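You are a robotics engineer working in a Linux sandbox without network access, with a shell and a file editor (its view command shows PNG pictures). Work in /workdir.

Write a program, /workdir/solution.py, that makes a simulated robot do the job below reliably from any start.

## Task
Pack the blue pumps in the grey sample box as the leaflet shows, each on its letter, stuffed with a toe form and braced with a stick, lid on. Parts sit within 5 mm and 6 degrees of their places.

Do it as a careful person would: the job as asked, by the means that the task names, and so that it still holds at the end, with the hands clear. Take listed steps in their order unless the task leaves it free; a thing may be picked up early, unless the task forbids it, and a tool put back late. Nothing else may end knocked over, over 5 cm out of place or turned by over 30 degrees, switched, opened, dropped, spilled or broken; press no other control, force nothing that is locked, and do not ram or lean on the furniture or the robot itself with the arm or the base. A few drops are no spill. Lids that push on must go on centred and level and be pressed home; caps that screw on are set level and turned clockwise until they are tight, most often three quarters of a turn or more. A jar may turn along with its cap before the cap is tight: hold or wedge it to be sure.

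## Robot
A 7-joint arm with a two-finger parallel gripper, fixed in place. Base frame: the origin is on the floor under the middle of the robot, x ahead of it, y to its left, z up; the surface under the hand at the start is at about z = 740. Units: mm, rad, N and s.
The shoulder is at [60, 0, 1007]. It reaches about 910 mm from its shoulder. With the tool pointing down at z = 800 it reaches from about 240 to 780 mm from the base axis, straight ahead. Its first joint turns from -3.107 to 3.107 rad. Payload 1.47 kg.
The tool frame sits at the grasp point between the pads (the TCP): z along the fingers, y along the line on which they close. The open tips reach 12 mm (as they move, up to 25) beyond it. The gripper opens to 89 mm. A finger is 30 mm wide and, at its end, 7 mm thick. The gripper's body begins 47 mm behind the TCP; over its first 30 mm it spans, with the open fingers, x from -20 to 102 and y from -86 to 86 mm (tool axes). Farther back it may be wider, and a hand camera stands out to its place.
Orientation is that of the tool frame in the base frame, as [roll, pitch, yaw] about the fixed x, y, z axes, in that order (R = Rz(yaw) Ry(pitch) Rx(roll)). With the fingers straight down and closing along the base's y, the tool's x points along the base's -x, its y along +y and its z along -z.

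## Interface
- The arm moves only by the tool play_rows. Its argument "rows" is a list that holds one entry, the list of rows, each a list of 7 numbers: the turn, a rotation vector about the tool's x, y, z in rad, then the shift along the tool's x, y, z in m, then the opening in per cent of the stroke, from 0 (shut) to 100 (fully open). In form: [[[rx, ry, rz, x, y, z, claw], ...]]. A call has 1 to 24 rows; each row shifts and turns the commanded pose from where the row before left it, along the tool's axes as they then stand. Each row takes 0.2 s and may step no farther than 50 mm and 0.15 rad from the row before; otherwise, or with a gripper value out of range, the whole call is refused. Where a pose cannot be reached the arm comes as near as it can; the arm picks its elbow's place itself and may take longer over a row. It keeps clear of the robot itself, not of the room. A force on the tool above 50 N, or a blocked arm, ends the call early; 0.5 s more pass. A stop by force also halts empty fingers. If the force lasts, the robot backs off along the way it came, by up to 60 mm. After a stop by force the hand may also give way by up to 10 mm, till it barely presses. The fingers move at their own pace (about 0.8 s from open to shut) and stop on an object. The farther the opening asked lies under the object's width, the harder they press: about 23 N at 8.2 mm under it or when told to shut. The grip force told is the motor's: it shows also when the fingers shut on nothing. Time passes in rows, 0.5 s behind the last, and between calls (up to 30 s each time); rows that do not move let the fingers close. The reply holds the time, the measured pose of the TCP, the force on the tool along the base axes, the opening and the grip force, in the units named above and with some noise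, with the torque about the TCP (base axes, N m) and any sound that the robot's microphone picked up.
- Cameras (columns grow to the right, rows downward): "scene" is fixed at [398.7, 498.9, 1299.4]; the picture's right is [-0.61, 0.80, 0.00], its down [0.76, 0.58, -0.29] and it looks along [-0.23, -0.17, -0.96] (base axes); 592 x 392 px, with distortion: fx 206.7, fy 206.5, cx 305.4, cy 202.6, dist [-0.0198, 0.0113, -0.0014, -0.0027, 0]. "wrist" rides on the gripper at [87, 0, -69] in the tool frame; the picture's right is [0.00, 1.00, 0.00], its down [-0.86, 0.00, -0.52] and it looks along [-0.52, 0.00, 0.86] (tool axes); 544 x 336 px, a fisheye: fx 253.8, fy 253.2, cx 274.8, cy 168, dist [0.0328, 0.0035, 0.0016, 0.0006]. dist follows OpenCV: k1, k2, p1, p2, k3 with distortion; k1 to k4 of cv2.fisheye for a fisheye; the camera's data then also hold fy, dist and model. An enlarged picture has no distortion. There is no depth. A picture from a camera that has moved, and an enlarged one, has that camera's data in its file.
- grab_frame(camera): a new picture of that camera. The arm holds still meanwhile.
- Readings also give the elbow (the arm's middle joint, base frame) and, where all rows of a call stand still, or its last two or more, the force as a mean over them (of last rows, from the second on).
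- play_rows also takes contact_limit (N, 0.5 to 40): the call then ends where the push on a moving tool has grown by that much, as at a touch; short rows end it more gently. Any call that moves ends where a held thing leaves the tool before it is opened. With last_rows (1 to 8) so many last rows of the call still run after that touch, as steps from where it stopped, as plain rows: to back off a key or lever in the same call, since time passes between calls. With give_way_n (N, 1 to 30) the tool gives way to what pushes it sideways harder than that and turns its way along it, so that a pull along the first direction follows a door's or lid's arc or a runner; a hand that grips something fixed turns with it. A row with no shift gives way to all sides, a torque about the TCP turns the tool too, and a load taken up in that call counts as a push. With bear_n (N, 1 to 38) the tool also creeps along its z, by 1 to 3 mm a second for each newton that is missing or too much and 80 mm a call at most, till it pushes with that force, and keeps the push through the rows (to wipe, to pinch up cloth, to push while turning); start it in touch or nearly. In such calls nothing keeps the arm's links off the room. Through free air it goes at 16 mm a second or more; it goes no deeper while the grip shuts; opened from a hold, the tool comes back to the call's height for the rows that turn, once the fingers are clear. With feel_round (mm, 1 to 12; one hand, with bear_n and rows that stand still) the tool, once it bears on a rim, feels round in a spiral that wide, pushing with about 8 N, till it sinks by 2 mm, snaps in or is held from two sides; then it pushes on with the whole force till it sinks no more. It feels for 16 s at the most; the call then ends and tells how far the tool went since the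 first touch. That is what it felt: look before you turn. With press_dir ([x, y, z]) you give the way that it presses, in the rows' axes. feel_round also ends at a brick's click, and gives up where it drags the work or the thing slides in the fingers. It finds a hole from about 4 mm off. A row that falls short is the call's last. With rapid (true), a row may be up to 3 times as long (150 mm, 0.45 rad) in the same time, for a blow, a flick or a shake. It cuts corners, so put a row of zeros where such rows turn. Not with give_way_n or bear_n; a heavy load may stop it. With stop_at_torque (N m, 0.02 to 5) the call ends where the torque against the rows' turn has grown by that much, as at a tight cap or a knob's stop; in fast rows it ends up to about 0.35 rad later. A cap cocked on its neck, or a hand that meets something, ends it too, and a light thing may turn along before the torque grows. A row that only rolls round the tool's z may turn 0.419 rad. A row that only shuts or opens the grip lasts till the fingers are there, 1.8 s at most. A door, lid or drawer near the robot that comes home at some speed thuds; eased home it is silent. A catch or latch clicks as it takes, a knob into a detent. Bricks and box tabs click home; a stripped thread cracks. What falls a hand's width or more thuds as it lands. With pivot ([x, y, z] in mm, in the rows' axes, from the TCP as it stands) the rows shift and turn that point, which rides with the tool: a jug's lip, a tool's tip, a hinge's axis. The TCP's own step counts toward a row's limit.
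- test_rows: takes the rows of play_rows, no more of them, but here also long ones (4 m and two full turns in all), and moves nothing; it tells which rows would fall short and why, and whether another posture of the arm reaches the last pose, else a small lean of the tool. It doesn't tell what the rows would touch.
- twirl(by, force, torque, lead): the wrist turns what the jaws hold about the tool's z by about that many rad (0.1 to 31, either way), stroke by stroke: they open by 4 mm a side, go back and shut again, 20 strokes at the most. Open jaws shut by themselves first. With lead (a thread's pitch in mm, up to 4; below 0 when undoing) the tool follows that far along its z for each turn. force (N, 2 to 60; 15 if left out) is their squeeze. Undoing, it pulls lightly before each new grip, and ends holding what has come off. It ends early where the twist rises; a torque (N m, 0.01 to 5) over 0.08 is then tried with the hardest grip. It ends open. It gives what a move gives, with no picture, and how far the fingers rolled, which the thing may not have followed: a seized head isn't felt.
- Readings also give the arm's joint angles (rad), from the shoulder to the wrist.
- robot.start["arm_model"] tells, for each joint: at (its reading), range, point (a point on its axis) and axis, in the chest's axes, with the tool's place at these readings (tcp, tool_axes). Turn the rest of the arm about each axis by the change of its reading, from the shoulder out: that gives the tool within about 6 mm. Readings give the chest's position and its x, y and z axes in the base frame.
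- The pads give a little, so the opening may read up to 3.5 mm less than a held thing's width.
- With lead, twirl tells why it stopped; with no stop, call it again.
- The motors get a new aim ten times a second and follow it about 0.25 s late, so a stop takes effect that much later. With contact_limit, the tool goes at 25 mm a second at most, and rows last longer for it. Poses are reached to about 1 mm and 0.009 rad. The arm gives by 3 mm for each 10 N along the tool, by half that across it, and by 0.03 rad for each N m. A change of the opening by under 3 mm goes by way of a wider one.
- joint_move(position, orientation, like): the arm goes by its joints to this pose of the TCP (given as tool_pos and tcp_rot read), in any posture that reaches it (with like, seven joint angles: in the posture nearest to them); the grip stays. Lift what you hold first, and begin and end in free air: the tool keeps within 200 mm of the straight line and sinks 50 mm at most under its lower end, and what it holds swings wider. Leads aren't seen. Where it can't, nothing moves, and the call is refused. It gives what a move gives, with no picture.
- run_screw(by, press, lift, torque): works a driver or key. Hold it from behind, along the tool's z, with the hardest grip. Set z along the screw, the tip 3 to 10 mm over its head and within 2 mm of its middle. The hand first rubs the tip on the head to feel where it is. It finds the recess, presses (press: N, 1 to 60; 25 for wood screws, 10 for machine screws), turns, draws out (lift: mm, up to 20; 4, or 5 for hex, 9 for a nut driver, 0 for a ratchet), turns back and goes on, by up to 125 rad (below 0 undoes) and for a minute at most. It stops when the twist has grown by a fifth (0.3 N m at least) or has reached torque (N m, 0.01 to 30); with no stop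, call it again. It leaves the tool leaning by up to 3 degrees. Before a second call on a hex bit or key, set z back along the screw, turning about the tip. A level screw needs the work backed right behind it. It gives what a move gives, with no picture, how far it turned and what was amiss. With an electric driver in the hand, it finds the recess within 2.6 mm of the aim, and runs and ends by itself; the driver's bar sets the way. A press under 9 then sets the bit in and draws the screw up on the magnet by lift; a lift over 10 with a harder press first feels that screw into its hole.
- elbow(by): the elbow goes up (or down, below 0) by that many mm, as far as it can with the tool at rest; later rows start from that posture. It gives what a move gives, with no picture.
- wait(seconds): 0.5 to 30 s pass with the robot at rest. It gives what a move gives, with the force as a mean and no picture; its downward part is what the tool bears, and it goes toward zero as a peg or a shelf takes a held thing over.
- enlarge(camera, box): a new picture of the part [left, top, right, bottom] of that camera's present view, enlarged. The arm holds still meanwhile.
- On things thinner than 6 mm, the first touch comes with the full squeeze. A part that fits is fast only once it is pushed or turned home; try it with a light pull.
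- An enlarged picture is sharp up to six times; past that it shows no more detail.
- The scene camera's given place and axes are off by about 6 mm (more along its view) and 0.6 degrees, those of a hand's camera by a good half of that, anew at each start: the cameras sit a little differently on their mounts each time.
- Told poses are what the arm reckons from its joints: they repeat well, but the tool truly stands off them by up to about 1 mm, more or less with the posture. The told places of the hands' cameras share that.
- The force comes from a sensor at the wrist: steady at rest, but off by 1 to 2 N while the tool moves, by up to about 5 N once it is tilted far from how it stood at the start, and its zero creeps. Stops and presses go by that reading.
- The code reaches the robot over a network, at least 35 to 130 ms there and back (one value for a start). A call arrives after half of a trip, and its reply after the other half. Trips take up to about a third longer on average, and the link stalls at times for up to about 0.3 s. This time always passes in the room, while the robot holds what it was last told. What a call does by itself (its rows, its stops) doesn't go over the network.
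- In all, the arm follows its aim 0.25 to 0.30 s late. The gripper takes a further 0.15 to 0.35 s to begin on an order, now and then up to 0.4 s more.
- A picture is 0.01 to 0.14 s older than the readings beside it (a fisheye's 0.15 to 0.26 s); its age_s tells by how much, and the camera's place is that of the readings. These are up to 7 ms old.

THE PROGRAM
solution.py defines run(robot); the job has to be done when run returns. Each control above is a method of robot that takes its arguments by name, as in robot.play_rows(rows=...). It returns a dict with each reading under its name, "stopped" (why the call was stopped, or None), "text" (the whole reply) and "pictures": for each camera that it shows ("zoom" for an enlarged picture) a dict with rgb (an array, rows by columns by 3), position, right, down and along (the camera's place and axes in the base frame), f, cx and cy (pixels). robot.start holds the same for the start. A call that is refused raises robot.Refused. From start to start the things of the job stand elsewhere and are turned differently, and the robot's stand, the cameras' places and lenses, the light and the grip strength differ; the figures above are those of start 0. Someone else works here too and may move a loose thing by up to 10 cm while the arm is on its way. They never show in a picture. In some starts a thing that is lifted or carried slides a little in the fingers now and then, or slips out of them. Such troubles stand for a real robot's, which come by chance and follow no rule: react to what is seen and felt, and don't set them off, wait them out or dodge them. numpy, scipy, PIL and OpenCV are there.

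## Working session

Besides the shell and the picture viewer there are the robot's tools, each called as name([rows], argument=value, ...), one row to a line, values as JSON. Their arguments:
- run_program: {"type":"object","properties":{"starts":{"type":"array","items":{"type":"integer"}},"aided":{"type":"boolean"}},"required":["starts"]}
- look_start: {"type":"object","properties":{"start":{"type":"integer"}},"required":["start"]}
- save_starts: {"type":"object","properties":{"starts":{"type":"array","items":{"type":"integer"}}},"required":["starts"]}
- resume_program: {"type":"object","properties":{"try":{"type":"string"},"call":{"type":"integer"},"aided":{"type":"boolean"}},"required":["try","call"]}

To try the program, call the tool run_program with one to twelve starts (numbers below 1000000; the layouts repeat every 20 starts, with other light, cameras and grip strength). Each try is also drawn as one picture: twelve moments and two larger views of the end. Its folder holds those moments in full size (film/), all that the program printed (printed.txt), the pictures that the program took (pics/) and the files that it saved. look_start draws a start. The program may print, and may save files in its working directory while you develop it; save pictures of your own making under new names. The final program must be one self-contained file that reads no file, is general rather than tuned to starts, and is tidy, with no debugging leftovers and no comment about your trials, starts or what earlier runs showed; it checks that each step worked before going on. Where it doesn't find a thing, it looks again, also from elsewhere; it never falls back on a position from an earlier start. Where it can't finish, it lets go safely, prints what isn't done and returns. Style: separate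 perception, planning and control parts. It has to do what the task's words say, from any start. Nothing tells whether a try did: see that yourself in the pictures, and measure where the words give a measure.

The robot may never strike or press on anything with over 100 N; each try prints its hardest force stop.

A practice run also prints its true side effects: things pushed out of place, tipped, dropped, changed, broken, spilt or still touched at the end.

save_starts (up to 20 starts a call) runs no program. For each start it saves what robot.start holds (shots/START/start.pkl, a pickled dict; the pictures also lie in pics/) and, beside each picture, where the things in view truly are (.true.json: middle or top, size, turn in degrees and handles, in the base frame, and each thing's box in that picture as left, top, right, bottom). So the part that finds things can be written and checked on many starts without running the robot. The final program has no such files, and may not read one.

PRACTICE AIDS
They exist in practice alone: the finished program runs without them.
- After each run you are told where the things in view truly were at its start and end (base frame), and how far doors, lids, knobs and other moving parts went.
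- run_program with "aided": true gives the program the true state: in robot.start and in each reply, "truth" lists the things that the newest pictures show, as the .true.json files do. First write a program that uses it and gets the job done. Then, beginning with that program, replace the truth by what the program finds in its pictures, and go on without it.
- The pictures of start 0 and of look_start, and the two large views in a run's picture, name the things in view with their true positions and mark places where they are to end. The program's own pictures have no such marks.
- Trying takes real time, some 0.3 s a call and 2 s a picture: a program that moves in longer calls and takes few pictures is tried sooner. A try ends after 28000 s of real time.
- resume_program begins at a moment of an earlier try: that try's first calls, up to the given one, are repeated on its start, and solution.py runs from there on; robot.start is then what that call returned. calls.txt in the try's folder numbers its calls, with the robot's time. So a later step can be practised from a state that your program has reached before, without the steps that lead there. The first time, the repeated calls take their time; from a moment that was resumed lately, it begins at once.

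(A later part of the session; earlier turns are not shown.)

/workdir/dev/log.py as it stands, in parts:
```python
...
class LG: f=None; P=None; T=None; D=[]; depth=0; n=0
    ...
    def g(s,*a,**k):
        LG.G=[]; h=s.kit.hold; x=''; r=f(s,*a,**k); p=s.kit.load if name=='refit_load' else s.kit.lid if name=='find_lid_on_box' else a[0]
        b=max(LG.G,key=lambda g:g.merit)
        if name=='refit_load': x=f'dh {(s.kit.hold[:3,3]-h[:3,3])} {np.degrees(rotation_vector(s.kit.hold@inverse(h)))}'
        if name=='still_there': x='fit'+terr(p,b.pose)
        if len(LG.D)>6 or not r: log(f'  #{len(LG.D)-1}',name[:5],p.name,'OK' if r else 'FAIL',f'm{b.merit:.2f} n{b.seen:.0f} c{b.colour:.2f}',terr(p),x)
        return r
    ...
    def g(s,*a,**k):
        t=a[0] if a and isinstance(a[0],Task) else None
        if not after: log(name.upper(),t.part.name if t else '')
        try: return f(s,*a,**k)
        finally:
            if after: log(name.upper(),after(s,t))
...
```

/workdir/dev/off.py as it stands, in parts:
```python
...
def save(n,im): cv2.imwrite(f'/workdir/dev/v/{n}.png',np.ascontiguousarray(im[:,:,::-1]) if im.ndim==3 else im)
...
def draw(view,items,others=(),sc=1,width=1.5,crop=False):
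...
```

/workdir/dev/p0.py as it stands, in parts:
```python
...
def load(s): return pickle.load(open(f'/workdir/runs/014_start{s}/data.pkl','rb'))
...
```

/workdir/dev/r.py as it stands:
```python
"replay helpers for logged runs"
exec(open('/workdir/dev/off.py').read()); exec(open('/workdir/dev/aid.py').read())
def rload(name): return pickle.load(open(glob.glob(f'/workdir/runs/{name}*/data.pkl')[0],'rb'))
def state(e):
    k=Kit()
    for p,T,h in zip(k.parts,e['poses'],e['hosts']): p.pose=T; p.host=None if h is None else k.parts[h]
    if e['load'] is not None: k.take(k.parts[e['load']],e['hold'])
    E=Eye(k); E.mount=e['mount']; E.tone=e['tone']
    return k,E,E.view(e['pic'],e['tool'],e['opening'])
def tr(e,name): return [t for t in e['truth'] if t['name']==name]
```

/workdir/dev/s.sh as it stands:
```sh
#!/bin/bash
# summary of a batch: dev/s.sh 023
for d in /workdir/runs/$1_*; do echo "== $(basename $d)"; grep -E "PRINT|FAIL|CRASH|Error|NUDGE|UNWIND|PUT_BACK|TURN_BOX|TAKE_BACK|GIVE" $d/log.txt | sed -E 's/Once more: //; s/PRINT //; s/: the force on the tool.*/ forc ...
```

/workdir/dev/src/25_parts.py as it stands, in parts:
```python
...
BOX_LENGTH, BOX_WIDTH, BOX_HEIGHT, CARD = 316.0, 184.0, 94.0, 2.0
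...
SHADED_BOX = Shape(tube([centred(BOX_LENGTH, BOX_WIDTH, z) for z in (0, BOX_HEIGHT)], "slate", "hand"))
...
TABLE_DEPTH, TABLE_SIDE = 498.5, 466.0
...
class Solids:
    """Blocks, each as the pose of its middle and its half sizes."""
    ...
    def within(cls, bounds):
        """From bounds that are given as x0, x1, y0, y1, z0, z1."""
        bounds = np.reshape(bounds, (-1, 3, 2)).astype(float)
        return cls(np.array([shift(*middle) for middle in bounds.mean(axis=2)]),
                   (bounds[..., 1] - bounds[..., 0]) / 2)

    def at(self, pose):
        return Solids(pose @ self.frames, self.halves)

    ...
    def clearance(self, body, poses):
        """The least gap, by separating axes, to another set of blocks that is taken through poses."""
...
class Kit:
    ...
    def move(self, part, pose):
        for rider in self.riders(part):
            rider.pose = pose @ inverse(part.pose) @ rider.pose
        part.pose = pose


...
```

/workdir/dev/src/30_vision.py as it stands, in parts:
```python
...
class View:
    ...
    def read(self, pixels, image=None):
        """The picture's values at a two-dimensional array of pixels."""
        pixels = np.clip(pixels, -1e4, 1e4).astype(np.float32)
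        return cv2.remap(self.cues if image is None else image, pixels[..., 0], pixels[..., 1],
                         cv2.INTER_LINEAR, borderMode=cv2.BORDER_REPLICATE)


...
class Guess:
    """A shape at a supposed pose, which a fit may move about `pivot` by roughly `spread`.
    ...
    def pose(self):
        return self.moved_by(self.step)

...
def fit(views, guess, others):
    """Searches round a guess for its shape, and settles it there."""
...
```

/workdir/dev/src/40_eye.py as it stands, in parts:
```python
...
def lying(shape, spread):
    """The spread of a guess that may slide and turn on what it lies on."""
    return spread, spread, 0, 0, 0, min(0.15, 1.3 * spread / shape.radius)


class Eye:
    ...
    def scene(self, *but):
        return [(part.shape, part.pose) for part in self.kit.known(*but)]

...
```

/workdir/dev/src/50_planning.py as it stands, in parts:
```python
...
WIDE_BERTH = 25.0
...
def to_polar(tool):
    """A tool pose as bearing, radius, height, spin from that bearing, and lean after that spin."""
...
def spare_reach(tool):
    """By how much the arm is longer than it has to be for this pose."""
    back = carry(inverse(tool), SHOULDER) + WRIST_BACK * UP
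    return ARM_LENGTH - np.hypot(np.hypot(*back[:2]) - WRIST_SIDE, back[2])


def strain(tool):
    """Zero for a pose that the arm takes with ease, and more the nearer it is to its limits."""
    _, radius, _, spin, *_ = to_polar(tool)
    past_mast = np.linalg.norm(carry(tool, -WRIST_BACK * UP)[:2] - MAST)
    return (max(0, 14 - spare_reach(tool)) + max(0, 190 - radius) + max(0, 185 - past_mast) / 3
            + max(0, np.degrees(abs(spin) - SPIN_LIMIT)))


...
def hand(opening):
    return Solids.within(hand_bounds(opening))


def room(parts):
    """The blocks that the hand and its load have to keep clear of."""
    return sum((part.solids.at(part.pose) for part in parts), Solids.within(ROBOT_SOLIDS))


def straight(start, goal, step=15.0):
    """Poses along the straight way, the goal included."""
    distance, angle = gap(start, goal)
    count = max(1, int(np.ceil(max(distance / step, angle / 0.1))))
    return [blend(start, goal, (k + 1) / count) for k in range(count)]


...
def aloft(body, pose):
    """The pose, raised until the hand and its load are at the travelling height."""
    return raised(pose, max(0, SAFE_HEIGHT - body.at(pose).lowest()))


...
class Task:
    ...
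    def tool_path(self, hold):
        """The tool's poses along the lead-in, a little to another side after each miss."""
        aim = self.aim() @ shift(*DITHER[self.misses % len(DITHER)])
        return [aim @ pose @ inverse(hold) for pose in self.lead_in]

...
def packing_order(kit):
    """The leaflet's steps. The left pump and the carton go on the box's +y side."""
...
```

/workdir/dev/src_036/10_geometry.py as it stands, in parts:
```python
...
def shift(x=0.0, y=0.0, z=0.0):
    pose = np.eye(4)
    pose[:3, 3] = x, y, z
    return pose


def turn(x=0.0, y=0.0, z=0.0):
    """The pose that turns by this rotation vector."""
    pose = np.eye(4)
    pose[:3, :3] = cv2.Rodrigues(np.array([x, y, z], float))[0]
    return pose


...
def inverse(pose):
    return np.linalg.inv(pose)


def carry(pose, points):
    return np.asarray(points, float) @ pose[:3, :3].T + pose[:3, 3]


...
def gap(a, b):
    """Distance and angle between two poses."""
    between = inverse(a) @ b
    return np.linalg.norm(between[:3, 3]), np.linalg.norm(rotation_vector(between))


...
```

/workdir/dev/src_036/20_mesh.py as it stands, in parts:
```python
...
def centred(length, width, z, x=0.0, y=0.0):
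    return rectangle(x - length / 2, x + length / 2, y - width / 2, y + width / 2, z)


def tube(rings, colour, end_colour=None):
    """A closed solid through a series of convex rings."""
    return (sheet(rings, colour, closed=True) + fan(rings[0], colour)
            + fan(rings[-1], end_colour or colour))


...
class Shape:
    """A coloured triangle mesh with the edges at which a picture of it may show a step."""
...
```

run_program(starts=[103,104,105,106,107,108,109,110,111,112,113,114], aided=true)

```text
start 103: the program ran to its end; ended at 726 s after 345 calls; force stops 0; side effects: none; picture: runs/042_start103/film.png
truly, at the start (base frame, mm): sample box middle [524.0, 9.0, 787.0], turned -86.0 degrees; sample box lid middle [510.0, 289.0, 756.0], turned 1.0 degrees; box divider middle [355.0, 30.0, 775.0], turned -88.0 degrees; left blue pump middle [470.0, -307.0, 781.0], turned 179.0 degrees; pulp toe form middle [571.0, -218.0, 755.0], turned 167.0 degrees; shoe stick middle [662.0, -293.0, 759.0], turned 169.0 degrees; right blue pump middle [368.0, -325.0, 781.0], turned -179.0 degrees; pulp toe form middle [558.0, -347.0, 755.0], turned 169.0 degrees; shoe stick middle [703.0, -300.0, 759.0], turned 169.0 degrees; drying sachet middle [557.0, -421.0, 748.0], turned -83.0 degrees; heel tip carton middle [741.0, 251.0, 752.0], turned -163.0 degrees; leaflet middle [722.0, 0.0, 963.0], turned -90.0 degrees
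truly, at the end (base frame, mm): sample box middle [482.0, -11.0, 787.0], turned -89.0 degrees; sample box lid middle [482.0, -11.0, 820.0], turned -89.0 degrees; leaflet middle [722.0, 0.0, 963.0], turned -90.0 degrees; stick rest middle [682.0, -297.0, 750.0], turned -100.0 degrees
truly, parts that move: pink shoebox right inner wall turns from 90 (shut) to 0 (open) degrees: 0 at the start, 0 to 0 on the way, 0 at the end; pink shoebox right wall top turns from 90 (shut) to 0 (open) degrees: 0 at the start, 0 to 0 on the way, 0 at the end; pink shoebox right outer wall turns from 90 (shut) to 0 (open) degrees: -0 at the start, -0 to -0 on the way, -0 at the end

start 104: the program ran to its end; ended at 744 s after 356 calls; force stops 0; side effects: none; picture: runs/042_start104/film.png
truly, at the start (base frame, mm): sample box middle [336.0, 393.0, 787.0], turned -52.0 degrees; sample box lid middle [112.0, 579.0, 756.0], turned 45.0 degrees; box divider middle [239.0, 251.0, 775.0], turned -45.0 degrees; left blue pump middle [558.0, 108.0, 781.0], turned -135.0 degrees; pulp toe form middle [569.0, 226.0, 755.0], turned -140.0 degrees; shoe stick middle [661.0, 238.0, 759.0], turned -129.0 degrees; right blue pump middle [474.0, 46.0, 781.0], turned -142.0 degrees; pulp toe form middle [655.0, 142.0, 755.0], turned -139.0 degrees; shoe stick middle [687.0, 271.0, 759.0], turned -129.0 degrees; drying sachet middle [715.0, 108.0, 748.0], turned -54.0 degrees; heel tip carton middle [291.0, 752.0, 752.0], turned -145.0 degrees; leaflet middle [510.0, 511.0, 963.0], turned -45.0 degrees; stick rest middle [674.0, 254.0, 750.0], turned -39.0 degrees
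truly, at the end (base frame, mm): sample box middle [313.0, 372.0, 787.0], turned -42.0 degrees; sample box lid middle [313.0, 372.0, 820.0], turned -42.0 degrees; leaflet middle [510.0, 511.0, 963.0], turned -45.0 degrees; stick rest middle [674.0, 254.0, 750.0], turned -39.0 degrees
truly, parts that move: pink shoebox right inner wall turns from 90 (shut) to 0 (open) degrees: 0 at the start, 0 to 0 on the way, 0 at the end; pink shoebox right wall top turns from 90 (shut) to 0 (open) degrees: 0 at the start, 0 to 0 on the way, 0 at the end; pink shoebox right outer wall turns from 90 (shut) to 0 (open) degrees: -0 at the start, -0 to -0 on the way, -0 at the end

start 105: the program ran to its end; ended at 706 s after 351 calls; force stops 0; side effects: none; picture: runs/042_start105/film.png
truly, at the start (base frame, mm): sample box middle [336.0, 394.0, 787.0], turned -50.0 degrees; sample box lid middle [124.0, 598.0, 756.0], turned 42.0 degrees; box divider middle [262.0, 244.0, 775.0], turned -46.0 degrees; left blue pump middle [553.0, 109.0, 781.0], turned -135.0 degrees; pulp toe form middle [540.0, 254.0, 755.0], turned -145.0 degrees; shoe stick middle [669.0, 262.0, 759.0], turned -147.0 degrees; right blue pump middle [490.0, 46.0, 781.0], turned -135.0 degrees; pulp toe form middle [611.0, 194.0, 755.0], turned -114.0 degrees; shoe stick middle [705.0, 285.0, 759.0], turned -147.0 degrees; drying sachet middle [720.0, 126.0, 748.0], turned -39.0 degrees; heel tip carton middle [291.0, 744.0, 752.0], turned -118.0 degrees; leaflet middle [510.0, 510.0, 963.0], turned -45.0 degrees
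truly, at the end (base frame, mm): sample box middle [325.0, 384.0, 787.0], turned -41.0 degrees; sample box lid middle [325.0, 385.0, 820.0], turned -41.0 degrees; leaflet middle [510.0, 510.0, 963.0], turned -45.0 degrees; stick rest middle [687.0, 274.0, 750.0], turned -57.0 degrees
truly, parts that move: pink shoebox right inner wall turns from 90 (shut) to 0 (open) degrees: 0 at the start, 0 to 0 on the way, 0 at the end; pink shoebox right wall top turns from 90 (shut) to 0 (open) degrees: 0 at the start, 0 to 0 on the way, 0 at the end; pink shoebox right outer wall turns from 90 (shut) to 0 (open) degrees: -0 at the start, -0 to -0 on the way, -0 at the end

start 106: the program ran to its end; ended at 692 s after 326 calls; force stops 0; side effects: none; picture: runs/042_start106/film.png
truly, at the start (base frame, mm): sample box middle [520.0, 37.0, 787.0], turned -82.0 degrees; sample box lid middle [501.0, 325.0, 756.0], turned -2.0 degrees; box divider middle [360.0, 0.0, 775.0], turned -90.0 degrees; left blue pump middle [473.0, -296.0, 781.0], turned 179.0 degrees; pulp toe form middle [576.0, -248.0, 755.0], turned 173.0 degrees; shoe stick middle [676.0, -305.0, 759.0], turned 163.0 degrees; right blue pump middle [367.0, -306.0, 781.0], turned -176.0 degrees; pulp toe form middle [576.0, -365.0, 755.0], turned 175.0 degrees; shoe stick middle [717.0, -317.0, 759.0], turned 163.0 degrees; drying sachet middle [566.0, -434.0, 748.0], turned -94.0 degrees; heel tip carton middle [716.0, 249.0, 752.0], turned -165.0 degrees; leaflet middle [722.0, 0.0, 963.0], turned -90.0 degrees
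truly, at the end (base frame, mm): sample box middle [520.0, 37.0, 787.0], turned -82.0 degrees; sample box lid middle [521.0, 36.0, 820.0], turned -82.0 degrees; leaflet middle [722.0, 0.0, 963.0], turned -90.0 degrees; stick rest middle [696.0, -311.0, 750.0], turned -107.0 degrees
truly, parts that move: pink shoebox right inner wall turns from 90 (shut) to 0 (open) degrees: 0 at the start, 0 to 0 on the way, 0 at the end; pink shoebox right wall top turns from 90 (shut) to 0 (open) degrees: 0 at the start, 0 to 0 on the way, 0 at the end; pink shoebox right outer wall turns from 90 (shut) to 0 (open) degrees: -0 at the start, -0 to -0 on the way, -0 at the end

start 107: the program ran to its end; ended at 816 s after 375 calls; force stops 0; side effects: none; picture: runs/042_start107/film.png
truly, at the start (base frame, mm): sample box middle [360.0, 387.0, 787.0], turned -43.0 degrees; sample box lid middle [144.0, 576.0, 756.0], turned 43.0 degrees; box divider middle [247.0, 271.0, 775.0], turned -35.0 degrees; left blue pump middle [553.0, 109.0, 781.0], turned -135.0 degrees; pulp toe form middle [562.0, 276.0, 755.0], turned -138.0 degrees; shoe stick middle [716.0, 206.0, 759.0], turned -109.0 degrees; right blue pump middle [488.0, 25.0, 781.0], turned -134.0 degrees; pulp toe form middle [603.0, 172.0, 755.0], turned -129.0 degrees; shoe stick middle [730.0, 246.0, 759.0], turned -109.0 degrees; drying sachet middle [694.0, 93.0, 748.0], turned -41.0 degrees; heel tip carton middle [327.0, 733.0, 752.0], turned -112.0 degrees; leaflet middle [510.0, 510.0, 963.0], turned -45.0 degrees; stick rest middle [723.0, 225.0, 750.0], turned -19.0 degrees
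truly, at the end (base frame, mm): sample box middle [359.0, 387.0, 787.0], turned -43.0 degrees; sample box lid middle [358.0, 387.0, 820.0], turned -43.0 degrees; leaflet middle [510.0, 510.0, 963.0], turned -45.0 degrees
truly, parts that move: pink shoebox right inner wall turns from 90 (shut) to 0 (open) degrees: 0 at the start, 0 to 0 on the way, 0 at the end; pink shoebox right wall top turns from 90 (shut) to 0 (open) degrees: 0 at the start, 0 to 0 on the way, 0 at the end

start 108: the program ran to its end; ended at 255 s after 124 calls; force stops 0; side effects: none; picture: runs/042_start108/film.png
truly, at the start (base frame, mm): sample box middle [343.0, 404.0, 787.0], turned -40.0 degrees; sample box lid middle [108.0, 581.0, 756.0], turned 44.0 degrees; box divider middle [254.0, 263.0, 775.0], turned -43.0 degrees; left blue pump middle [558.0, 107.0, 781.0], turned -134.0 degrees; pulp toe form middle [545.0, 266.0, 755.0], turned -146.0 degrees; shoe stick middle [675.0, 263.0, 759.0], turned -149.0 degrees; right blue pump middle [490.0, 46.0, 781.0], turned -135.0 degrees; pulp toe form middle [639.0, 159.0, 755.0], turned -136.0 degrees; shoe stick middle [711.0, 285.0, 759.0], turned -149.0 degrees; drying sachet middle [697.0, 124.0, 748.0], turned -39.0 degrees; leaflet middle [510.0, 510.0, 963.0], turned -45.0 degrees; stick rest middle [692.0, 274.0, 750.0], turned -59.0 degrees
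truly, at the end (base frame, mm): sample box middle [343.0, 404.0, 787.0], turned -40.0 degrees; sample box lid middle [108.0, 581.0, 756.0], turned 44.0 degrees; box divider middle [325.0, 420.0, 777.0], turned 140.0 degrees; left blue pump middle [351.0, 450.0, 783.0], turned -130.0 degrees; pulp toe form middle [563.0, 351.0, 755.0], turned -136.0 degrees; shoe stick middle [675.0, 263.0, 759.0], turned -149.0 degrees; right blue pump middle [292.0, 381.0, 783.0], turned 50.0 degrees; pulp toe form middle [393.0, 416.0, 763.0], turned -128.0 degrees; shoe stick middle [711.0, 285.0, 759.0], turned -149.0 degrees; drying sachet middle [697.0, 124.0, 748.0], turned -39.0 degrees; stick rest middle [692.0, 274.0, 750.0], turned -59.0 degrees; leaflet middle [510.0, 510.0, 963.0], turned -45.0 degrees; flannel middle [742.0, -97.0, 757.0], its own corners [[656.0, -161.0, 742.0], [757.0, -135.0, 742.0], [834.0, -45.0, 741.0], [714.0, -35.0, 741.0]], 23% lying open

start 109: the program ran to its end; ended at 673 s after 315 calls; force stops 0; side effects: none; picture: runs/042_start109/film.png
truly, at the start (base frame, mm): sample box middle [531.0, 119.0, 787.0], turned -89.0 degrees; sample box lid middle [496.0, 435.0, 756.0], turned 3.0 degrees; box divider middle [372.0, 77.0, 775.0], turned -91.0 degrees; left blue pump middle [475.0, -209.0, 781.0], turned -179.0 degrees; pulp toe form middle [566.0, -125.0, 755.0], turned 169.0 degrees; shoe stick middle [685.0, -194.0, 759.0], turned -169.0 degrees; right blue pump middle [369.0, -205.0, 781.0], turned -177.0 degrees; pulp toe form middle [560.0, -234.0, 755.0], turned 179.0 degrees; shoe stick middle [726.0, -186.0, 759.0], turned -169.0 degrees; drying sachet middle [579.0, -306.0, 748.0], turned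 -91.0 degrees; heel tip carton middle [735.0, 399.0, 752.0], turned 150.0 degrees; leaflet middle [722.0, 100.0, 963.0], turned -90.0 degrees
truly, at the end (base frame, mm): sample box middle [531.0, 119.0, 787.0], turned -89.0 degrees; sample box lid middle [439.0, 451.0, 756.0], turned 3.0 degrees; box divider middle [532.0, 142.0, 777.0], turned 91.0 degrees; left blue pump middle [573.0, 143.0, 783.0], turned -179.0 degrees; shoe stick middle [482.0, 109.0, 780.0], turned 1.0 degrees; right blue pump middle [481.0, 142.0, 783.0], turned 1.0 degrees; shoe stick middle [572.0, 176.0, 780.0], turned -174.0 degrees; drying sachet middle [491.0, -14.0, 800.0], turned 90.0 degrees; heel tip carton middle [575.0, -12.0, 804.0], turned 91.0 degrees; size label middle [352.0, 750.0, 815.0], turned -90.0 degrees; label feeder middle [389.0, 750.0, 777.0], turned -90.0 degrees; pink shoebox right inner wall middle [223.0, 825.0, 741.0], turned to 0.0 degrees (shut 90.0, open 0.0)
truly, parts that move: pink shoebox right inner wall turns from 90 (shut) to 0 (open) degrees: 0 at the start, 0 to 0 on the way, 0 at the end

start 110: the program ran to its end; ended at 681 s after 317 calls; force stops 0; side effects: none; picture: runs/042_start110/film.png
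truly, at the start (base frame, mm): sample box middle [361.0, 354.0, 787.0], turned -46.0 degrees; sample box lid middle [152.0, 554.0, 756.0], turned 49.0 degrees; box divider middle [268.0, 236.0, 775.0], turned -44.0 degrees; left blue pump middle [553.0, 109.0, 781.0], turned -135.0 degrees; pulp toe form middle [561.0, 221.0, 755.0], turned -127.0 degrees; shoe stick middle [640.0, 240.0, 759.0], turned -140.0 degrees; right blue pump middle [481.0, 52.0, 781.0], turned -134.0 degrees; pulp toe form middle [632.0, 145.0, 755.0], turned -135.0 degrees; shoe stick middle [673.0, 267.0, 759.0], turned -140.0 degrees; drying sachet middle [747.0, 150.0, 748.0], turned -30.0 degrees; heel tip carton middle [299.0, 707.0, 752.0], turned -166.0 degrees
truly, at the end (base frame, mm): sample box middle [360.0, 356.0, 787.0], turned -47.0 degrees; sample box lid middle [357.0, 357.0, 820.0], turned -47.0 degrees; leaflet middle [510.0, 510.0, 963.0], turned -45.0 degrees; stick rest middle [656.0, 253.0, 750.0], turned -50.0 degrees
truly, parts that move: pink shoebox right inner wall turns from 90 (shut) to 0 (open) degrees: 0 at the start, 0 to 0 on the way, 0 at the end; pink shoebox right wall top turns from 90 (shut) to 0 (open) degrees: 0 at the start, 0 to 0 on the way, 0 at the end

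start 111: the program ran to its end; ended at 749 s after 331 calls; force stops 0; side effects: none; picture: runs/042_start111/film.png
truly, at the start (base frame, mm): sample box middle [414.0, 93.0, 787.0], turned -97.0 degrees; sample box lid middle [402.0, 425.0, 756.0], turned -8.0 degrees; box divider middle [250.0, 100.0, 775.0], turned -88.0 degrees; left blue pump middle [368.0, -214.0, 781.0], turned -180.0 degrees; pulp toe form middle [530.0, -140.0, 755.0], turned 175.0 degrees; shoe stick middle [612.0, -207.0, 759.0], turned -174.0 degrees; right blue pump middle [263.0, -227.0, 781.0], turned 179.0 degrees; pulp toe form middle [452.0, -176.0, 755.0], turned -165.0 degrees; shoe stick middle [654.0, -202.0, 759.0], turned -174.0 degrees; drying sachet middle [531.0, -266.0, 748.0], turned -125.0 degrees; heel tip carton middle [651.0, 378.0, 752.0], turned -166.0 degrees; leaflet middle [622.0, 100.0, 963.0], turned -90.0 degrees
truly, at the end (base frame, mm): sample box middle [414.0, 93.0, 787.0], turned -97.0 degrees; sample box lid middle [413.0, 91.0, 820.0], turned -97.0 degrees; leaflet middle [625.0, 95.0, 963.0], turned -91.0 degrees; stick rest middle [632.0, -205.0, 750.0], turned -84.0 degrees
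truly, parts that move: pink shoebox right inner wall turns from 90 (shut) to 0 (open) degrees: 0 at the start, 0 to 0 on the way, 0 at the end

start 112: the program ran to its end; ended at 738 s after 359 calls; force stops 0; side effects: none; picture: runs/042_start112/film.png
truly, at the start (base frame, mm): sample box middle [370.0, 357.0, 787.0], turned -41.0 degrees; sample box lid middle [126.0, 592.0, 756.0], turned 48.0 degrees; box divider middle [247.0, 264.0, 775.0], turned -46.0 degrees; left blue pump middle [553.0, 109.0, 781.0], turned -135.0 degrees; pulp toe form middle [572.0, 232.0, 755.0], turned -134.0 degrees; shoe stick middle [716.0, 201.0, 759.0], turned -128.0 degrees; right blue pump middle [478.0, 37.0, 781.0], turned -134.0 degrees; pulp toe form middle [632.0, 156.0, 755.0], turned -143.0 degrees; shoe stick middle [742.0, 235.0, 759.0], turned -128.0 degrees; drying sachet middle [694.0, 99.0, 748.0], turned -46.0 degrees; heel tip carton middle [332.0, 695.0, 752.0], turned -147.0 degrees; leaflet middle [510.0, 510.0, 963.0], turned -45.0 degrees
truly, at the end (base frame, mm): sample box middle [370.0, 357.0, 787.0], turned -41.0 degrees; sample box lid middle [66.0, 556.0, 756.0], turned 48.0 degrees; box divider middle [353.0, 372.0, 777.0], turned -41.0 degrees; left blue pump middle [379.0, 403.0, 783.0], turned -131.0 degrees; shoe stick middle [353.0, 427.0, 780.0], turned 44.0 degrees; right blue pump middle [319.0, 334.0, 783.0], turned 50.0 degrees; drying sachet middle [443.0, 237.0, 800.0], turned 140.0 degrees; heel tip carton middle [497.0, 301.0, 804.0], turned -41.0 degrees; size label middle [-211.0, 709.0, 815.0], turned -45.0 degrees; label feeder middle [-185.0, 735.0, 777.0], turned -45.0 degrees
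truly, parts that move: pink shoebox right inner wall turns from 90 (shut) to 0 (open) degrees: 0 at the start, 0 to 0 on the way, 0 at the end; pink shoebox right wall top turns from 90 (shut) to 0 (open) degrees: 0 at the start, 0 to 0 on the way, 0 at the end

start 113: the program ran to its end; ended at 728 s after 350 calls; force stops 0; side effects: none; picture: runs/042_start113/film.png
truly, at the start (base frame, mm): sample box middle [364.0, 359.0, 787.0], turned -49.0 degrees; sample box lid middle [120.0, 587.0, 756.0], turned 37.0 degrees; box divider middle [208.0, 290.0, 775.0], turned -43.0 degrees; left blue pump middle [553.0, 109.0, 781.0], turned -135.0 degrees; pulp toe form middle [559.0, 227.0, 755.0], turned -135.0 degrees; shoe stick middle [641.0, 233.0, 759.0], turned -137.0 degrees; right blue pump middle [469.0, 29.0, 781.0], turned -134.0 degrees; pulp toe form middle [635.0, 147.0, 755.0], turned -136.0 degrees; shoe stick middle [672.0, 262.0, 759.0], turned -137.0 degrees; drying sachet middle [695.0, 94.0, 748.0], turned -52.0 degrees; heel tip carton middle [321.0, 718.0, 752.0], turned -126.0 degrees; leaflet middle [510.0, 510.0, 963.0], turned -45.0 degrees; size label middle [-211.0, 709.0, 815.0], turned -45.0 degrees
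truly, at the end (base frame, mm): sample box lid middle [362.0, 362.0, 820.0], turned -49.0 degrees; leaflet middle [510.0, 510.0, 963.0], turned -45.0 degrees; stick rest middle [656.0, 247.0, 750.0], turned -47.0 degrees
truly, parts that move: pink shoebox right inner wall turns from 90 (shut) to 0 (open) degrees: 0 at the start, 0 to 0 on the way, 0 at the end; pink shoebox right wall top turns from 90 (shut) to 0 (open) degrees: 0 at the start, 0 to 0 on the way, 0 at the end

start 114: the program ran to its end; ended at 693 s after 336 calls; force stops 0; side effects: none; picture: runs/042_start114/film.png
truly, at the start (base frame, mm): sample box middle [348.0, 372.0, 787.0], turned -44.0 degrees; sample box lid middle [129.0, 587.0, 756.0], turned 47.0 degrees; box divider middle [247.0, 273.0, 775.0], turned -45.0 degrees; left blue pump middle [553.0, 109.0, 781.0], turned -135.0 degrees; pulp toe form middle [542.0, 247.0, 755.0], turned -123.0 degrees; shoe stick middle [679.0, 234.0, 759.0], turned -144.0 degrees; right blue pump middle [475.0, 43.0, 781.0], turned -135.0 degrees; pulp toe form middle [612.0, 173.0, 755.0], turned -140.0 degrees; shoe stick middle [713.0, 258.0, 759.0], turned -144.0 degrees; drying sachet middle [682.0, 114.0, 748.0], turned -47.0 degrees; heel tip carton middle [287.0, 743.0, 752.0], turned -118.0 degrees; leaflet middle [510.0, 510.0, 963.0], turned -45.0 degrees
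truly, at the end (base frame, mm): sample box middle [347.0, 373.0, 787.0], turned -44.0 degrees; sample box lid middle [349.0, 373.0, 820.0], turned -45.0 degrees; leaflet middle [510.0, 510.0, 963.0], turned -45.0 degrees; stick rest middle [696.0, 246.0, 750.0], turned -54.0 degrees
truly, parts that move: pink shoebox right inner wall turns from 90 (shut) to 0 (open) degrees: 0 at the start, 0 to 0 on the way, 0 at the end; pink shoebox right wall top turns from 90 (shut) to 0 (open) degrees: 0 at the start, 0 to 0 on the way, 0 at the end; pink shoebox right outer wall turns from 90 (shut) to 0 (open) degrees: -0 at the start, -0 to -0 on the way, -0 at the end
```

```bash
cd /workdir; dev/s.sh 042 130 16
```

```text
== 042_start103
[46|22] the box is not where it was.
[619|296] #74 still lid FAIL m0.72 n78 c0.38 (1.9,0.5,0.0,-0.2|t0/0) fit(-1.9,3.2,0.0,-1.3|t0/0)
[619|296] the lid is not under the hand.
[684|326] NUDGE_LID 
== 042_start104
[117|57] stopped in row 8: the held thing left the tool
[425|206] TURN_BOX lid
[659|318] #76 still lid FAIL m0.73 n86 c0.28 (0.7,0.2,0.0,-0.3|t0/0) fit(-7.5,1.0,0.0,-0.6|t0/0)
[659|318] the lid is not under the hand.
== 042_start105
[384|187] TURN_BOX lid
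[396|194] #49 still box FAIL m0.27 n216 c0.22 (0.8,0.4,0.0,0.2|t0/0) fit(0.0,0.4,0.0,0.1|t0/0)
[639|318] the lid does not go in.
[668|335] NUDGE_LID 
== 042_start106
[292|143] UNWIND [-98 -16 118 122 -5 64 105] -> [-29 4 1 110 0 66 79]
[652|309] NUDGE_LID 
== 042_start107
[343|164] #41 refit stick FAIL m0.14 n69 c0.28 (-0.1,-0.1,-0.4,-0.3|t6/12) dh [0. 0. 0.] [0. 0. 0.]
[402|187] the stick does not sit well in the fingers.
[404|188] PUT_BACK 
[450|207] the stick does not sit well in the fingers.
[452|208] PUT_BACK 
[778|359] NUDGE_LID 
== 042_start108
[248|119] #31 still toe form FAIL m0.00 n135 c0.21 (46.9,-71.2,0.5,-9.4|t0/0) fit(47.1,-70.1,0.5,-11.1|t0/0)
[248|119] the toe form is not under the hand.
[254|123] the toe form is not where it was.
[255|124] the toe form cannot be gripped where it lies.
[255|124] the toe form cannot be gripped where it lies.
[255|124] the toe form cannot be gripped where it lies.
[255|124] the toe form cannot be gripped where it lies.
[255|124] the toe form cannot be gripped where it lies.
[255|124] Not done: the toe form is not packed. Still out of the box: lid, stick, stick, carton, sac
[255|124] GIVE_UP 
== 042_start109
[630|296] #73 still box FAIL m0.32 n145 c0.17 (-0.7,-0.4,0.0,-0.3|t0/0) fit(2.6,-0.6,0.0,-0.3|t0/0)
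[636|300] the box is not where it was.
[636|301] there is no clear way.
[636|302] there is no clear way.
[636|303] there is no clear way.
[636|304] there is no clear way.
[636|305] there is no clear way.
[636|306] there is no clear way.
[636|306] Not done: the lid is not packed. Still out of the box: lid.
[636|306] GIVE_UP 
[636|306] PUT_BACK 
== 042_start110
[256|123] #32 refit toe form FAIL m0.37 n93 c0.44 (-1.2,0.4,-0.5,0.2|t0/1) dh [0. 0. 0.] [0. 0. 0.]
[311|148] #38 refit stick FAIL m0.29 n65 c0.55 (-0.2,0.3,-0.3,0.1|t0/8) dh [0. 0. 0.] [0. 0. 0.]
[643|301] NUDGE_LID 
== 042_start111
== 042_start112
[625|293] #72 still box FAIL m0.29 n230 c0.20 (-0.4,-0.5,0.0,0.0|t0/0) fit(2.2,-3.3,0.0,-0.0|t0/0)
[630|297] the box is not where it was.
[636|301] #75 still box FAIL m0.27 n238 c0.19 (-0.0,0.1,0.0,-0.3|t0/0) fit(2.2,-0.7,0.0,-0.2|t0/0)
[641|305] the box is not where it was.
[647|309] #78 still box FAIL m0.32 n227 c0.21 (0.1,-0.2,0.0,-0.2|t0/0) fit(2.2,-0.7,0.0,-0.2|t0/0)
[653|313] the box is not where it was.
[659|317] #81 still box FAIL m0.30 n225 c0.19 (0.3,0.7,0.0,-0.5|t0/0) fit(2.4,-0.8,0.0,-0.2|t0/0)
[665|321] the box is not where it was.
[671|325] #84 still box FAIL m0.31 n232 c0.20 (0.2,1.4,0.0,-0.8|t0/0) fit(2.1,-1.6,0.0,-0.3|t0/0)
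[676|329] the box is not where it was.
[684|335] #88 still box FAIL m0.32 n212 c0.19 (0.2,1.6,0.0,-0.9|t0/0) fit(1.5,-2.3,0.0,-0.8|t0/0)
[689|339] the box is not where it was.
[696|345] #92 still box FAIL m0.31 n211 c0.19 (0.2,1.6,0.0,-0.9|t0/0) fit(2.4,-0.8,0.0,-0.2|t0/0)
[702|349] the box is not where it was.
[702|349] Not done: the lid is not packed. Still out of the box: lid.
[702|349] GIVE_UP 
== 042_start113
[108|52] stopped in row 18: the held thing left the tool
[258|129] #34 still toe form FAIL m0.02 n149 c0.14 (61.9,4.8,0.5,-0.1|t0/0) fit(59.3,6.0,0.5,-3.3|t0/0)
[258|129] the toe form is not under the hand.
[264|133] the toe form is not where it was.
[690|334] NUDGE_LID 
== 042_start114
[61|31] stopped in row 14: the held thing left the tool
[133|69] stopped in row 17: the held thing left the tool
```

```bash
cd /workdir; export OMP_NUM_THREADS=1; grep -A14 "DELIVER lid" runs/042_start109/log.txt | head -16 | cut -c1-150; grep -n "SHADED_BOX" dev/src/*.py; grep -h "still box" runs/0{36,39,42}*/log.txt | awk '{print $6,$8}' | sort | tr '\n' ';' | cut -c1-900; cat > /tmp/k.py <<'E'
exec(open('/workdir/dev/r.py').read())
I=[]
for r,i in (('042_start109',73),('042_start109',74),('042_start112',72),('042_start112',73)):
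    D=rload(r); k,E,v=state(D[i]); I.append(draw(v,[(SHADED_BOX,k.box.pose)],E.scene(k.box)+v.hand))
save('a',np.vstack([np.hstack(I[:2]),np.hstack(I[2:])]))
D=rload('042_start109'); k,E,v=state(D[-1]); t=packing_order(k)[-1]; body=hand(31.9)+k.lid.solids.at(k.hold); s=D[-1]['tool']; g=aloft(body,t.tool_path(k.hold)[0])
fixed=room([k.station])+Solids.within([-40, TABLE_DEPTH, -900, 900, 0, BOX_HEIGHT + 10 + 32 - WIDE_BERTH]).at(k.station.pose)
for p in s,g:
    print(carry(inverse(k.station.pose),p[:3,3]),to_polar(p).round(2),'strain',strain(p),'spare',spare_reach(p),'clear',fixed.clearance(body,[p]))
    for off in itertools.product((0,-90,-180),(0,90,-90),(0,26,60)):
        e=shift(*k.station.pose[:3,:3]@off)@p; leg=straight(p,e); c=fixed.clearance(body,[e])
        if c>=25: print('   ',off,round(max(map(strain,leg)),1),round(c),round(fixed.clearance(body,leg)))
E
python3 /tmp/k.py
```

```text
[616|289] DELIVER lid
[616|290]   #71 refit lid OK m0.86 n111 c0.61 (0.2,0.6,2.2,0.7|t0/0) dh [-0.   1.3  1.4] [-0.5 -0.   0.1]
[628|294]   #72 refit lid OK m0.62 n109 c0.78 (-3.3,1.1,0.3,0.2|t11/11) dh [ 0.  -2.8 -1.2] [0.9 0.  0.1]
[628|294]   #72 still box OK m0.34 n147 c0.18 (-0.7,-0.4,0.0,-0.3|t0/0) fit(1.9,-1.0,0.0,-0.4|t0/0)
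[630|296]   #73 refit lid OK m0.58 n110 c0.81 (-3.1,1.1,1.2,0.3|t10/10) dh [-0.1  1.2 -0.1] [-0.2  0.  -0.4]
[630|296]   #73 still box FAIL m0.32 n145 c0.17 (-0.7,-0.4,0.0,-0.3|t0/0) fit(2.6,-0.6,0.0,-0.3|t0/0)
[636|300]   #74 locat box OK m0.43 n17 c0.24 (-65.4,-308.2,0.0,168.1|t0/0) 
[636|300] PRINT Once more: the box is not where it was.
[636|300] DELIVER lid
[636|301]   #75 refit lid OK m0.77 n109 c0.61 (-2.0,1.3,2.1,0.3|t10/10) dh [0.  0.9 0.9] [-0.6 -0.   0.4]
[636|301] PRINT Once more: there is no clear way.
[636|301] DELIVER lid
[636|302]   #76 refit lid OK m0.77 n110 c0.60 (-2.0,1.3,2.2,0.3|t10/10) dh [-0.   0.1  0. ] [-0. -0. -0.]
[636|302] PRINT Once more: there is no clear way.
[636|302] DELIVER lid
[636|303]   #77 refit lid OK m0.77 n110 c0.58 (-2.0,1.3,2.2,0.3|t10/10) dh [-0. -0.  0.] [ 0. -0. -0.]
dev/src/25_parts.py:43:SHADED_BOX = Shape(tube([centred(BOX_LENGTH, BOX_WIDTH, z) for z in (0, BOX_HEIGHT)], "slate", "hand"))
dev/src/70_job.py:252:        if task.part is self.kit.lid and not self.eye.still_there(task.host, view, SHADED_BOX, 8):
m0.27 c0.19;m0.27 c0.22;m0.27 c0.25;m0.27 c0.25;m0.27 c0.28;m0.29 c0.20;m0.29 c0.25;m0.29 c0.28;m0.30 c0.19;m0.31 c0.19;m0.31 c0.20;m0.32 c0.17;m0.32 c0.19;m0.32 c0.21;m0.32 c0.25;m0.33 c0.20;m0.34 c0.18;m0.34 c0.20;m0.34 c0.27;m0.35 c0.22;m0.36 c0.19;m0.36 c0.22;m0.37 c0.21;m0.37 c0.28;m0.38 c0.19;m0.38 c0.19;m0.38 c0.22;m0.39 c0.30;m0.40 c0.22;m0.40 c0.23;m0.41 c0.23;m0.42 c0.22;m0.42 c0.25;m0.42 c0.26;m0.43 c0.22;m0.44 c0.24;m0.44 c0.29;m0.46 c0.23;m0.47 c0.21;m0.47 c0.22;m0.47 c0.24;m0.47 c0.29;m0.48 c0.21;m0.48 c0.23;m0.49 c0.23;m0.49 c0.25;m0.50 c0.27;m0.50 c0.30;m0.51 c0.22;m0.51 c0.23;m0.53 c0.26;m0.53 c0.29;m0.53 c0.33;m0.53 c0.39;m0.54 c0.27;m0.54 c0.30;m0.54 c0.30;m0.55 c0.26;m0.55 c0.27;m0.55 c0.28;m0.55 c0.30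;m0.55 c0.38;m0.58 c0.25;
[225.8 181.1 309.4] [   0.6  542.4 1049.4   -0.5   -1.4   -0.1] strain 0.0 spare 17.095047593413142 clear 40.0
    (0, 0, 0) 0.0 40 40
    (0, 0, 26) 0.4 40 40
    (0, 0, 60) 6.2 40 40
    (0, 90, 0) 72.3 40 40
    (0, 90, 26) 75.5 40 40
    (0, 90, 60) 80.8 40 40
    (0, -90, 0) 0.0 40 40
    (0, -90, 26) 0.0 40 40
    (0, -90, 60) 0.0 40 40
    (-90, 0, 0) 0.0 40 40
    (-90, 0, 26) 0.0 40 40
    (-90, 0, 60) 0.0 40 40
    (-90, 90, 0) 31.4 40 40
    (-90, 90, 26) 34.7 40 40
    (-90, 90, 60) 40.3 40 40
    (-90, -90, 0) 0.0 40 40
    (-90, -90, 26) 0.0 40 40
    (-90, -90, 60) 0.0 40 40
    (-180, 0, 0) 0.0 40 40
    (-180, 0, 26) 0.0 40 40
    (-180, 0, 60) 0.0 40 40
    (-180, 90, 0) 0.7 40 40
    (-180, 90, 26) 4.2 40 40
    (-180, 90, 60) 10.0 40 40
    (-180, -90, 0) 0.0 40 40
    (-180, -90, 26) 0.0 40 40
    (-180, -90, 60) 0.0 40 40
[-102.4  -82.8  188.7] [  0.1 136.5 928.7   2.8  -1.4  -0.1] strain 53.511380637312584 spare 426.6085492870442 clear -52.463623384306985
```

View /workdir/dev/v/a.png

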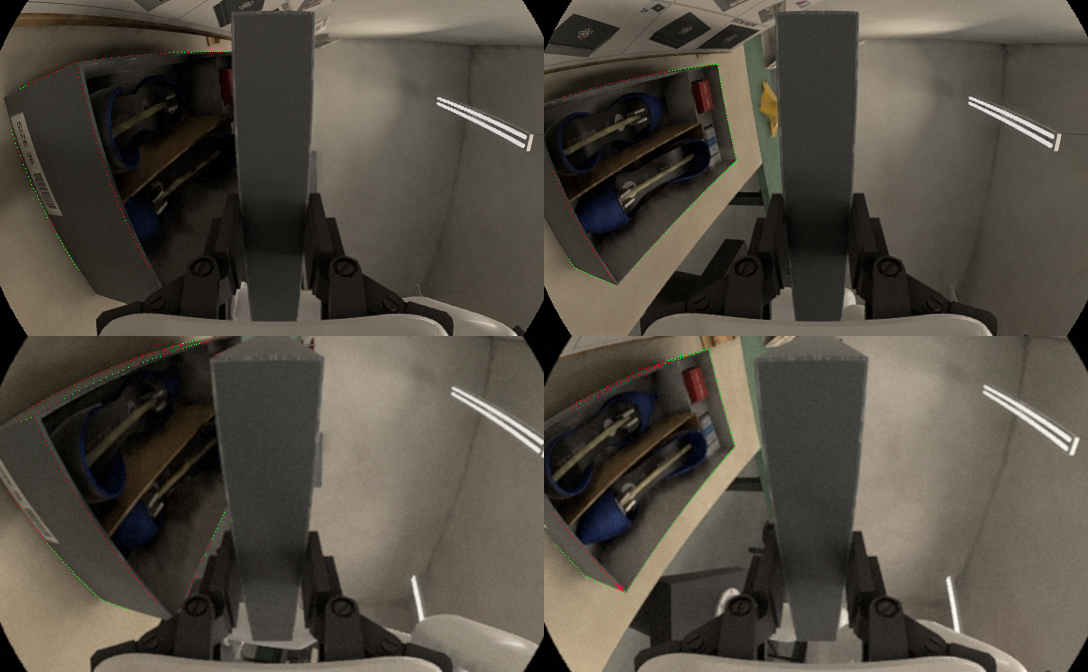

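```bash
cd /workdir; export OMP_NUM_THREADS=1; sed -n 1,16p dev/src/20_mesh.py; sed -n '/^class Shape/,/^class Solids/p' dev/src/20_mesh.py | head -50; sed -n '/^def tube/,/^def [a-z]*(/p' dev/src/20_mesh.py | head -24; cat > dev/t_shade.py <<'E'
exec(open('/workdir/dev/r.py').read())
import collections
def B(a,b,mark=True):
    s=Shape(tube([centred(BOX_LENGTH,BOX_WIDTH,z) for z in (0,BOX_HEIGHT)],a,b))
    if not mark: s.marked=s.marked&False
    return s
VAR={'now':B('slate','hand'),'black':B('black','black'),'blacksil':B('black','black',False),'charsil':B('charcoal','hand',False)}
R=collections.defaultdict(list); rng=np.random.default_rng(0)
for f in sorted(glob.glob('/workdir/runs/0[34][0-9]*/data.pkl')):
    if f.split('/')[-2][:3] not in('034','036','039','042'): continue
    D=pickle.load(open(f,'rb')); n=0
    for i,e in enumerate(D):
        if e['load']!=2: continue
        k,E,v=state(e); t=tr(e,'sample box')
        if not t or np.hypot(*(np.array(t[0]['centre'][:2])-k.box.pose[:2,3]))>6 or np.linalg.norm(carry(k.lid.pose,(0,0,0))[:2]-k.box.pose[:2,3])>60: continue
        n+=1
        if n>3: break
        k.move(k.lid,v.tool@k.hold); offs=[np.eye(4)]+[shift(d*np.cos(a),d*np.sin(a))@turn(z=rng.uniform(-.08,.08)) for a,d in zip(rng.uniform(0,7,2),rng.uniform(30,70,2))]
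        for name,s in VAR.items():
            for j,o in enumerate(offs):
                p=k.box.pose@o; g=fit([v],Guess(s,p,lying(k.box.shape,3)),E.scene(k.box)); d,a=gap(g.pose,p)
                R[name,j>0].append((g.support,g.colour,g.merit,d,g.seen))
for key,v in R.items(): print(key,len(v),*(f'{n}{np.percentile(np.array(v)[:,j],[0,5,50,95,100]).round(2)}' for j,n in enumerate(('sup','col','mer','d'))))
E
python3 dev/t_shade.py
```

```text
# ======================================================================================
# Models of the parts and of the hand
# ======================================================================================

COLOURS = {
    "table": (202, 187, 151), "charcoal": (76, 75, 67), "slate": (121, 123, 115), "rim": (121, 123, 115),
    "lining": (157, 154, 138), "floor": (192, 188, 168), "print": (178, 184, 191),
    "kraft": (117, 93, 58), "cut": (205, 160, 100), "blue": (50, 68, 120),
    "black": (62, 60, 56), "white": (245, 243, 226), "pulp": (255, 244, 213), "shade": (140, 135, 117),
    "cane": (218, 198, 139), "wood": (176, 143, 95), "red": (190, 60, 50),
    "band": (120, 180, 222), "hand": (49, 47, 41), "ground": (90, 91, 81),
    "steel": (138, 153, 158), "green": (131, 154, 121), "paper": (218, 209, 183),
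}
COLOUR_INDEX = {name: index for index, name in enumerate(COLOURS)}
PALETTE = np.array(list(COLOURS.values()), np.float32)

class Shape:
    """A coloured triangle mesh with the edges at which a picture of it may show a step."""

    def __init__(self, pieces):
        triangles = np.concatenate([piece for piece, _ in pieces])
        colours = np.concatenate([[COLOUR_INDEX[c]] * len(piece) for piece, c in pieces])
        normals = np.cross(triangles[:, 1] - triangles[:, 0], triangles[:, 2] - triangles[:, 0])
        self.kept = np.linalg.norm(normals, axis=1) > 1e-6
        self.triangles, self.colours = triangles[self.kept], colours[self.kept]
        self.corners = self.triangles.reshape(-1, 3)
        _, label = np.unique(self.corners.round(3) + 0.0, axis=0, return_inverse=True)
        label = label.ravel()
        sides = {}
        for face, k in itertools.product(range(len(self.triangles)), range(3)):
            a, b, c = (3 * face + (k + i) % 3 for i in range(3))
            sides.setdefault(frozenset((label[a], label[b])), []).append((a, b, c, face))
        # For each edge: its ends, then the far corner of the face on either side.
        self.edges = np.array([(*uses[0][:3], uses[-1][2]) for uses in sides.values()])
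        faces = np.array([(uses[0][3], uses[-1][3]) for uses in sides.values()])
        normals = unit(normals[self.kept])
        creased = np.abs(np.sum(normals[faces[:, 0]] * normals[faces[:, 1]], axis=1)) < 0.6
        self.marked = creased | (self.colours[faces[:, 0]] != self.colours[faces[:, 1]])
        self.low, self.high = self.corners.min(axis=0), self.corners.max(axis=0)
        self.middle = (self.low + self.high) / 2
        self.radius = np.linalg.norm(self.corners - self.middle, axis=1).max()


def tube(rings, colour, end_colour=None):
    """A closed solid through a series of convex rings."""
    return (sheet(rings, colour, closed=True) + fan(rings[0], colour)
            + fan(rings[-1], end_colour or colour))


def block(x0, x1, y0, y1, z0, z1, colour, top=None):
('now', False) 49 sup[0.4 0.4 0.5 0.6 0.6] col[0.2 0.2 0.2 0.3 0.4] mer[0.3 0.3 0.5 0.6 0.6] d[0.6 1.8 4.4 6.2 6.7]
('now', True) 98 sup[0.  0.  0.1 0.4 0.6] col[0.1 0.1 0.2 0.3 0.4] mer[0.  0.  0.1 0.3 0.6] d[ 0.1  1.   4.3  9.3 12.7]
('black', False) 49 sup[0.3 0.3 0.5 0.6 0.7] col[0.1 0.1 0.2 0.2 0.3] mer[0.2 0.2 0.3 0.5 0.5] d[0.3 0.4 3.5 6.1 6.8]
('black', True) 98 sup[0.  0.1 0.1 0.4 0.6] col[0.1 0.1 0.1 0.2 0.2] mer[0.  0.  0.1 0.2 0.5] d[ 0.3  1.   4.8  9.  12.7]
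('blacksil', False) 49 sup[0.2 0.3 0.5 0.7 0.7] col[0.1 0.1 0.2 0.2 0.3] mer[0.2 0.2 0.3 0.5 0.5] d[0.3 0.6 2.5 5.3 9.1]
('blacksil', True) 98 sup[0.  0.  0.1 0.5 0.7] col[0.  0.1 0.1 0.2 0.2] mer[0.  0.  0.1 0.3 0.5] d[ 0.   0.8  4.9 12.8 16.8]
('charsil', False) 49 sup[0.3 0.3 0.5 0.7 0.7] col[0.3 0.3 0.3 0.4 0.5] mer[0.2 0.3 0.4 0.6 0.7] d[0.1 0.5 2.7 5.2 8.2]
('charsil', True) 98 sup[0.  0.  0.1 0.5 0.7] col[0.1 0.1 0.2 0.4 0.4] mer[0.  0.  0.1 0.4 0.5] d[ 0.   0.6  4.8 12.2 16.3]
```

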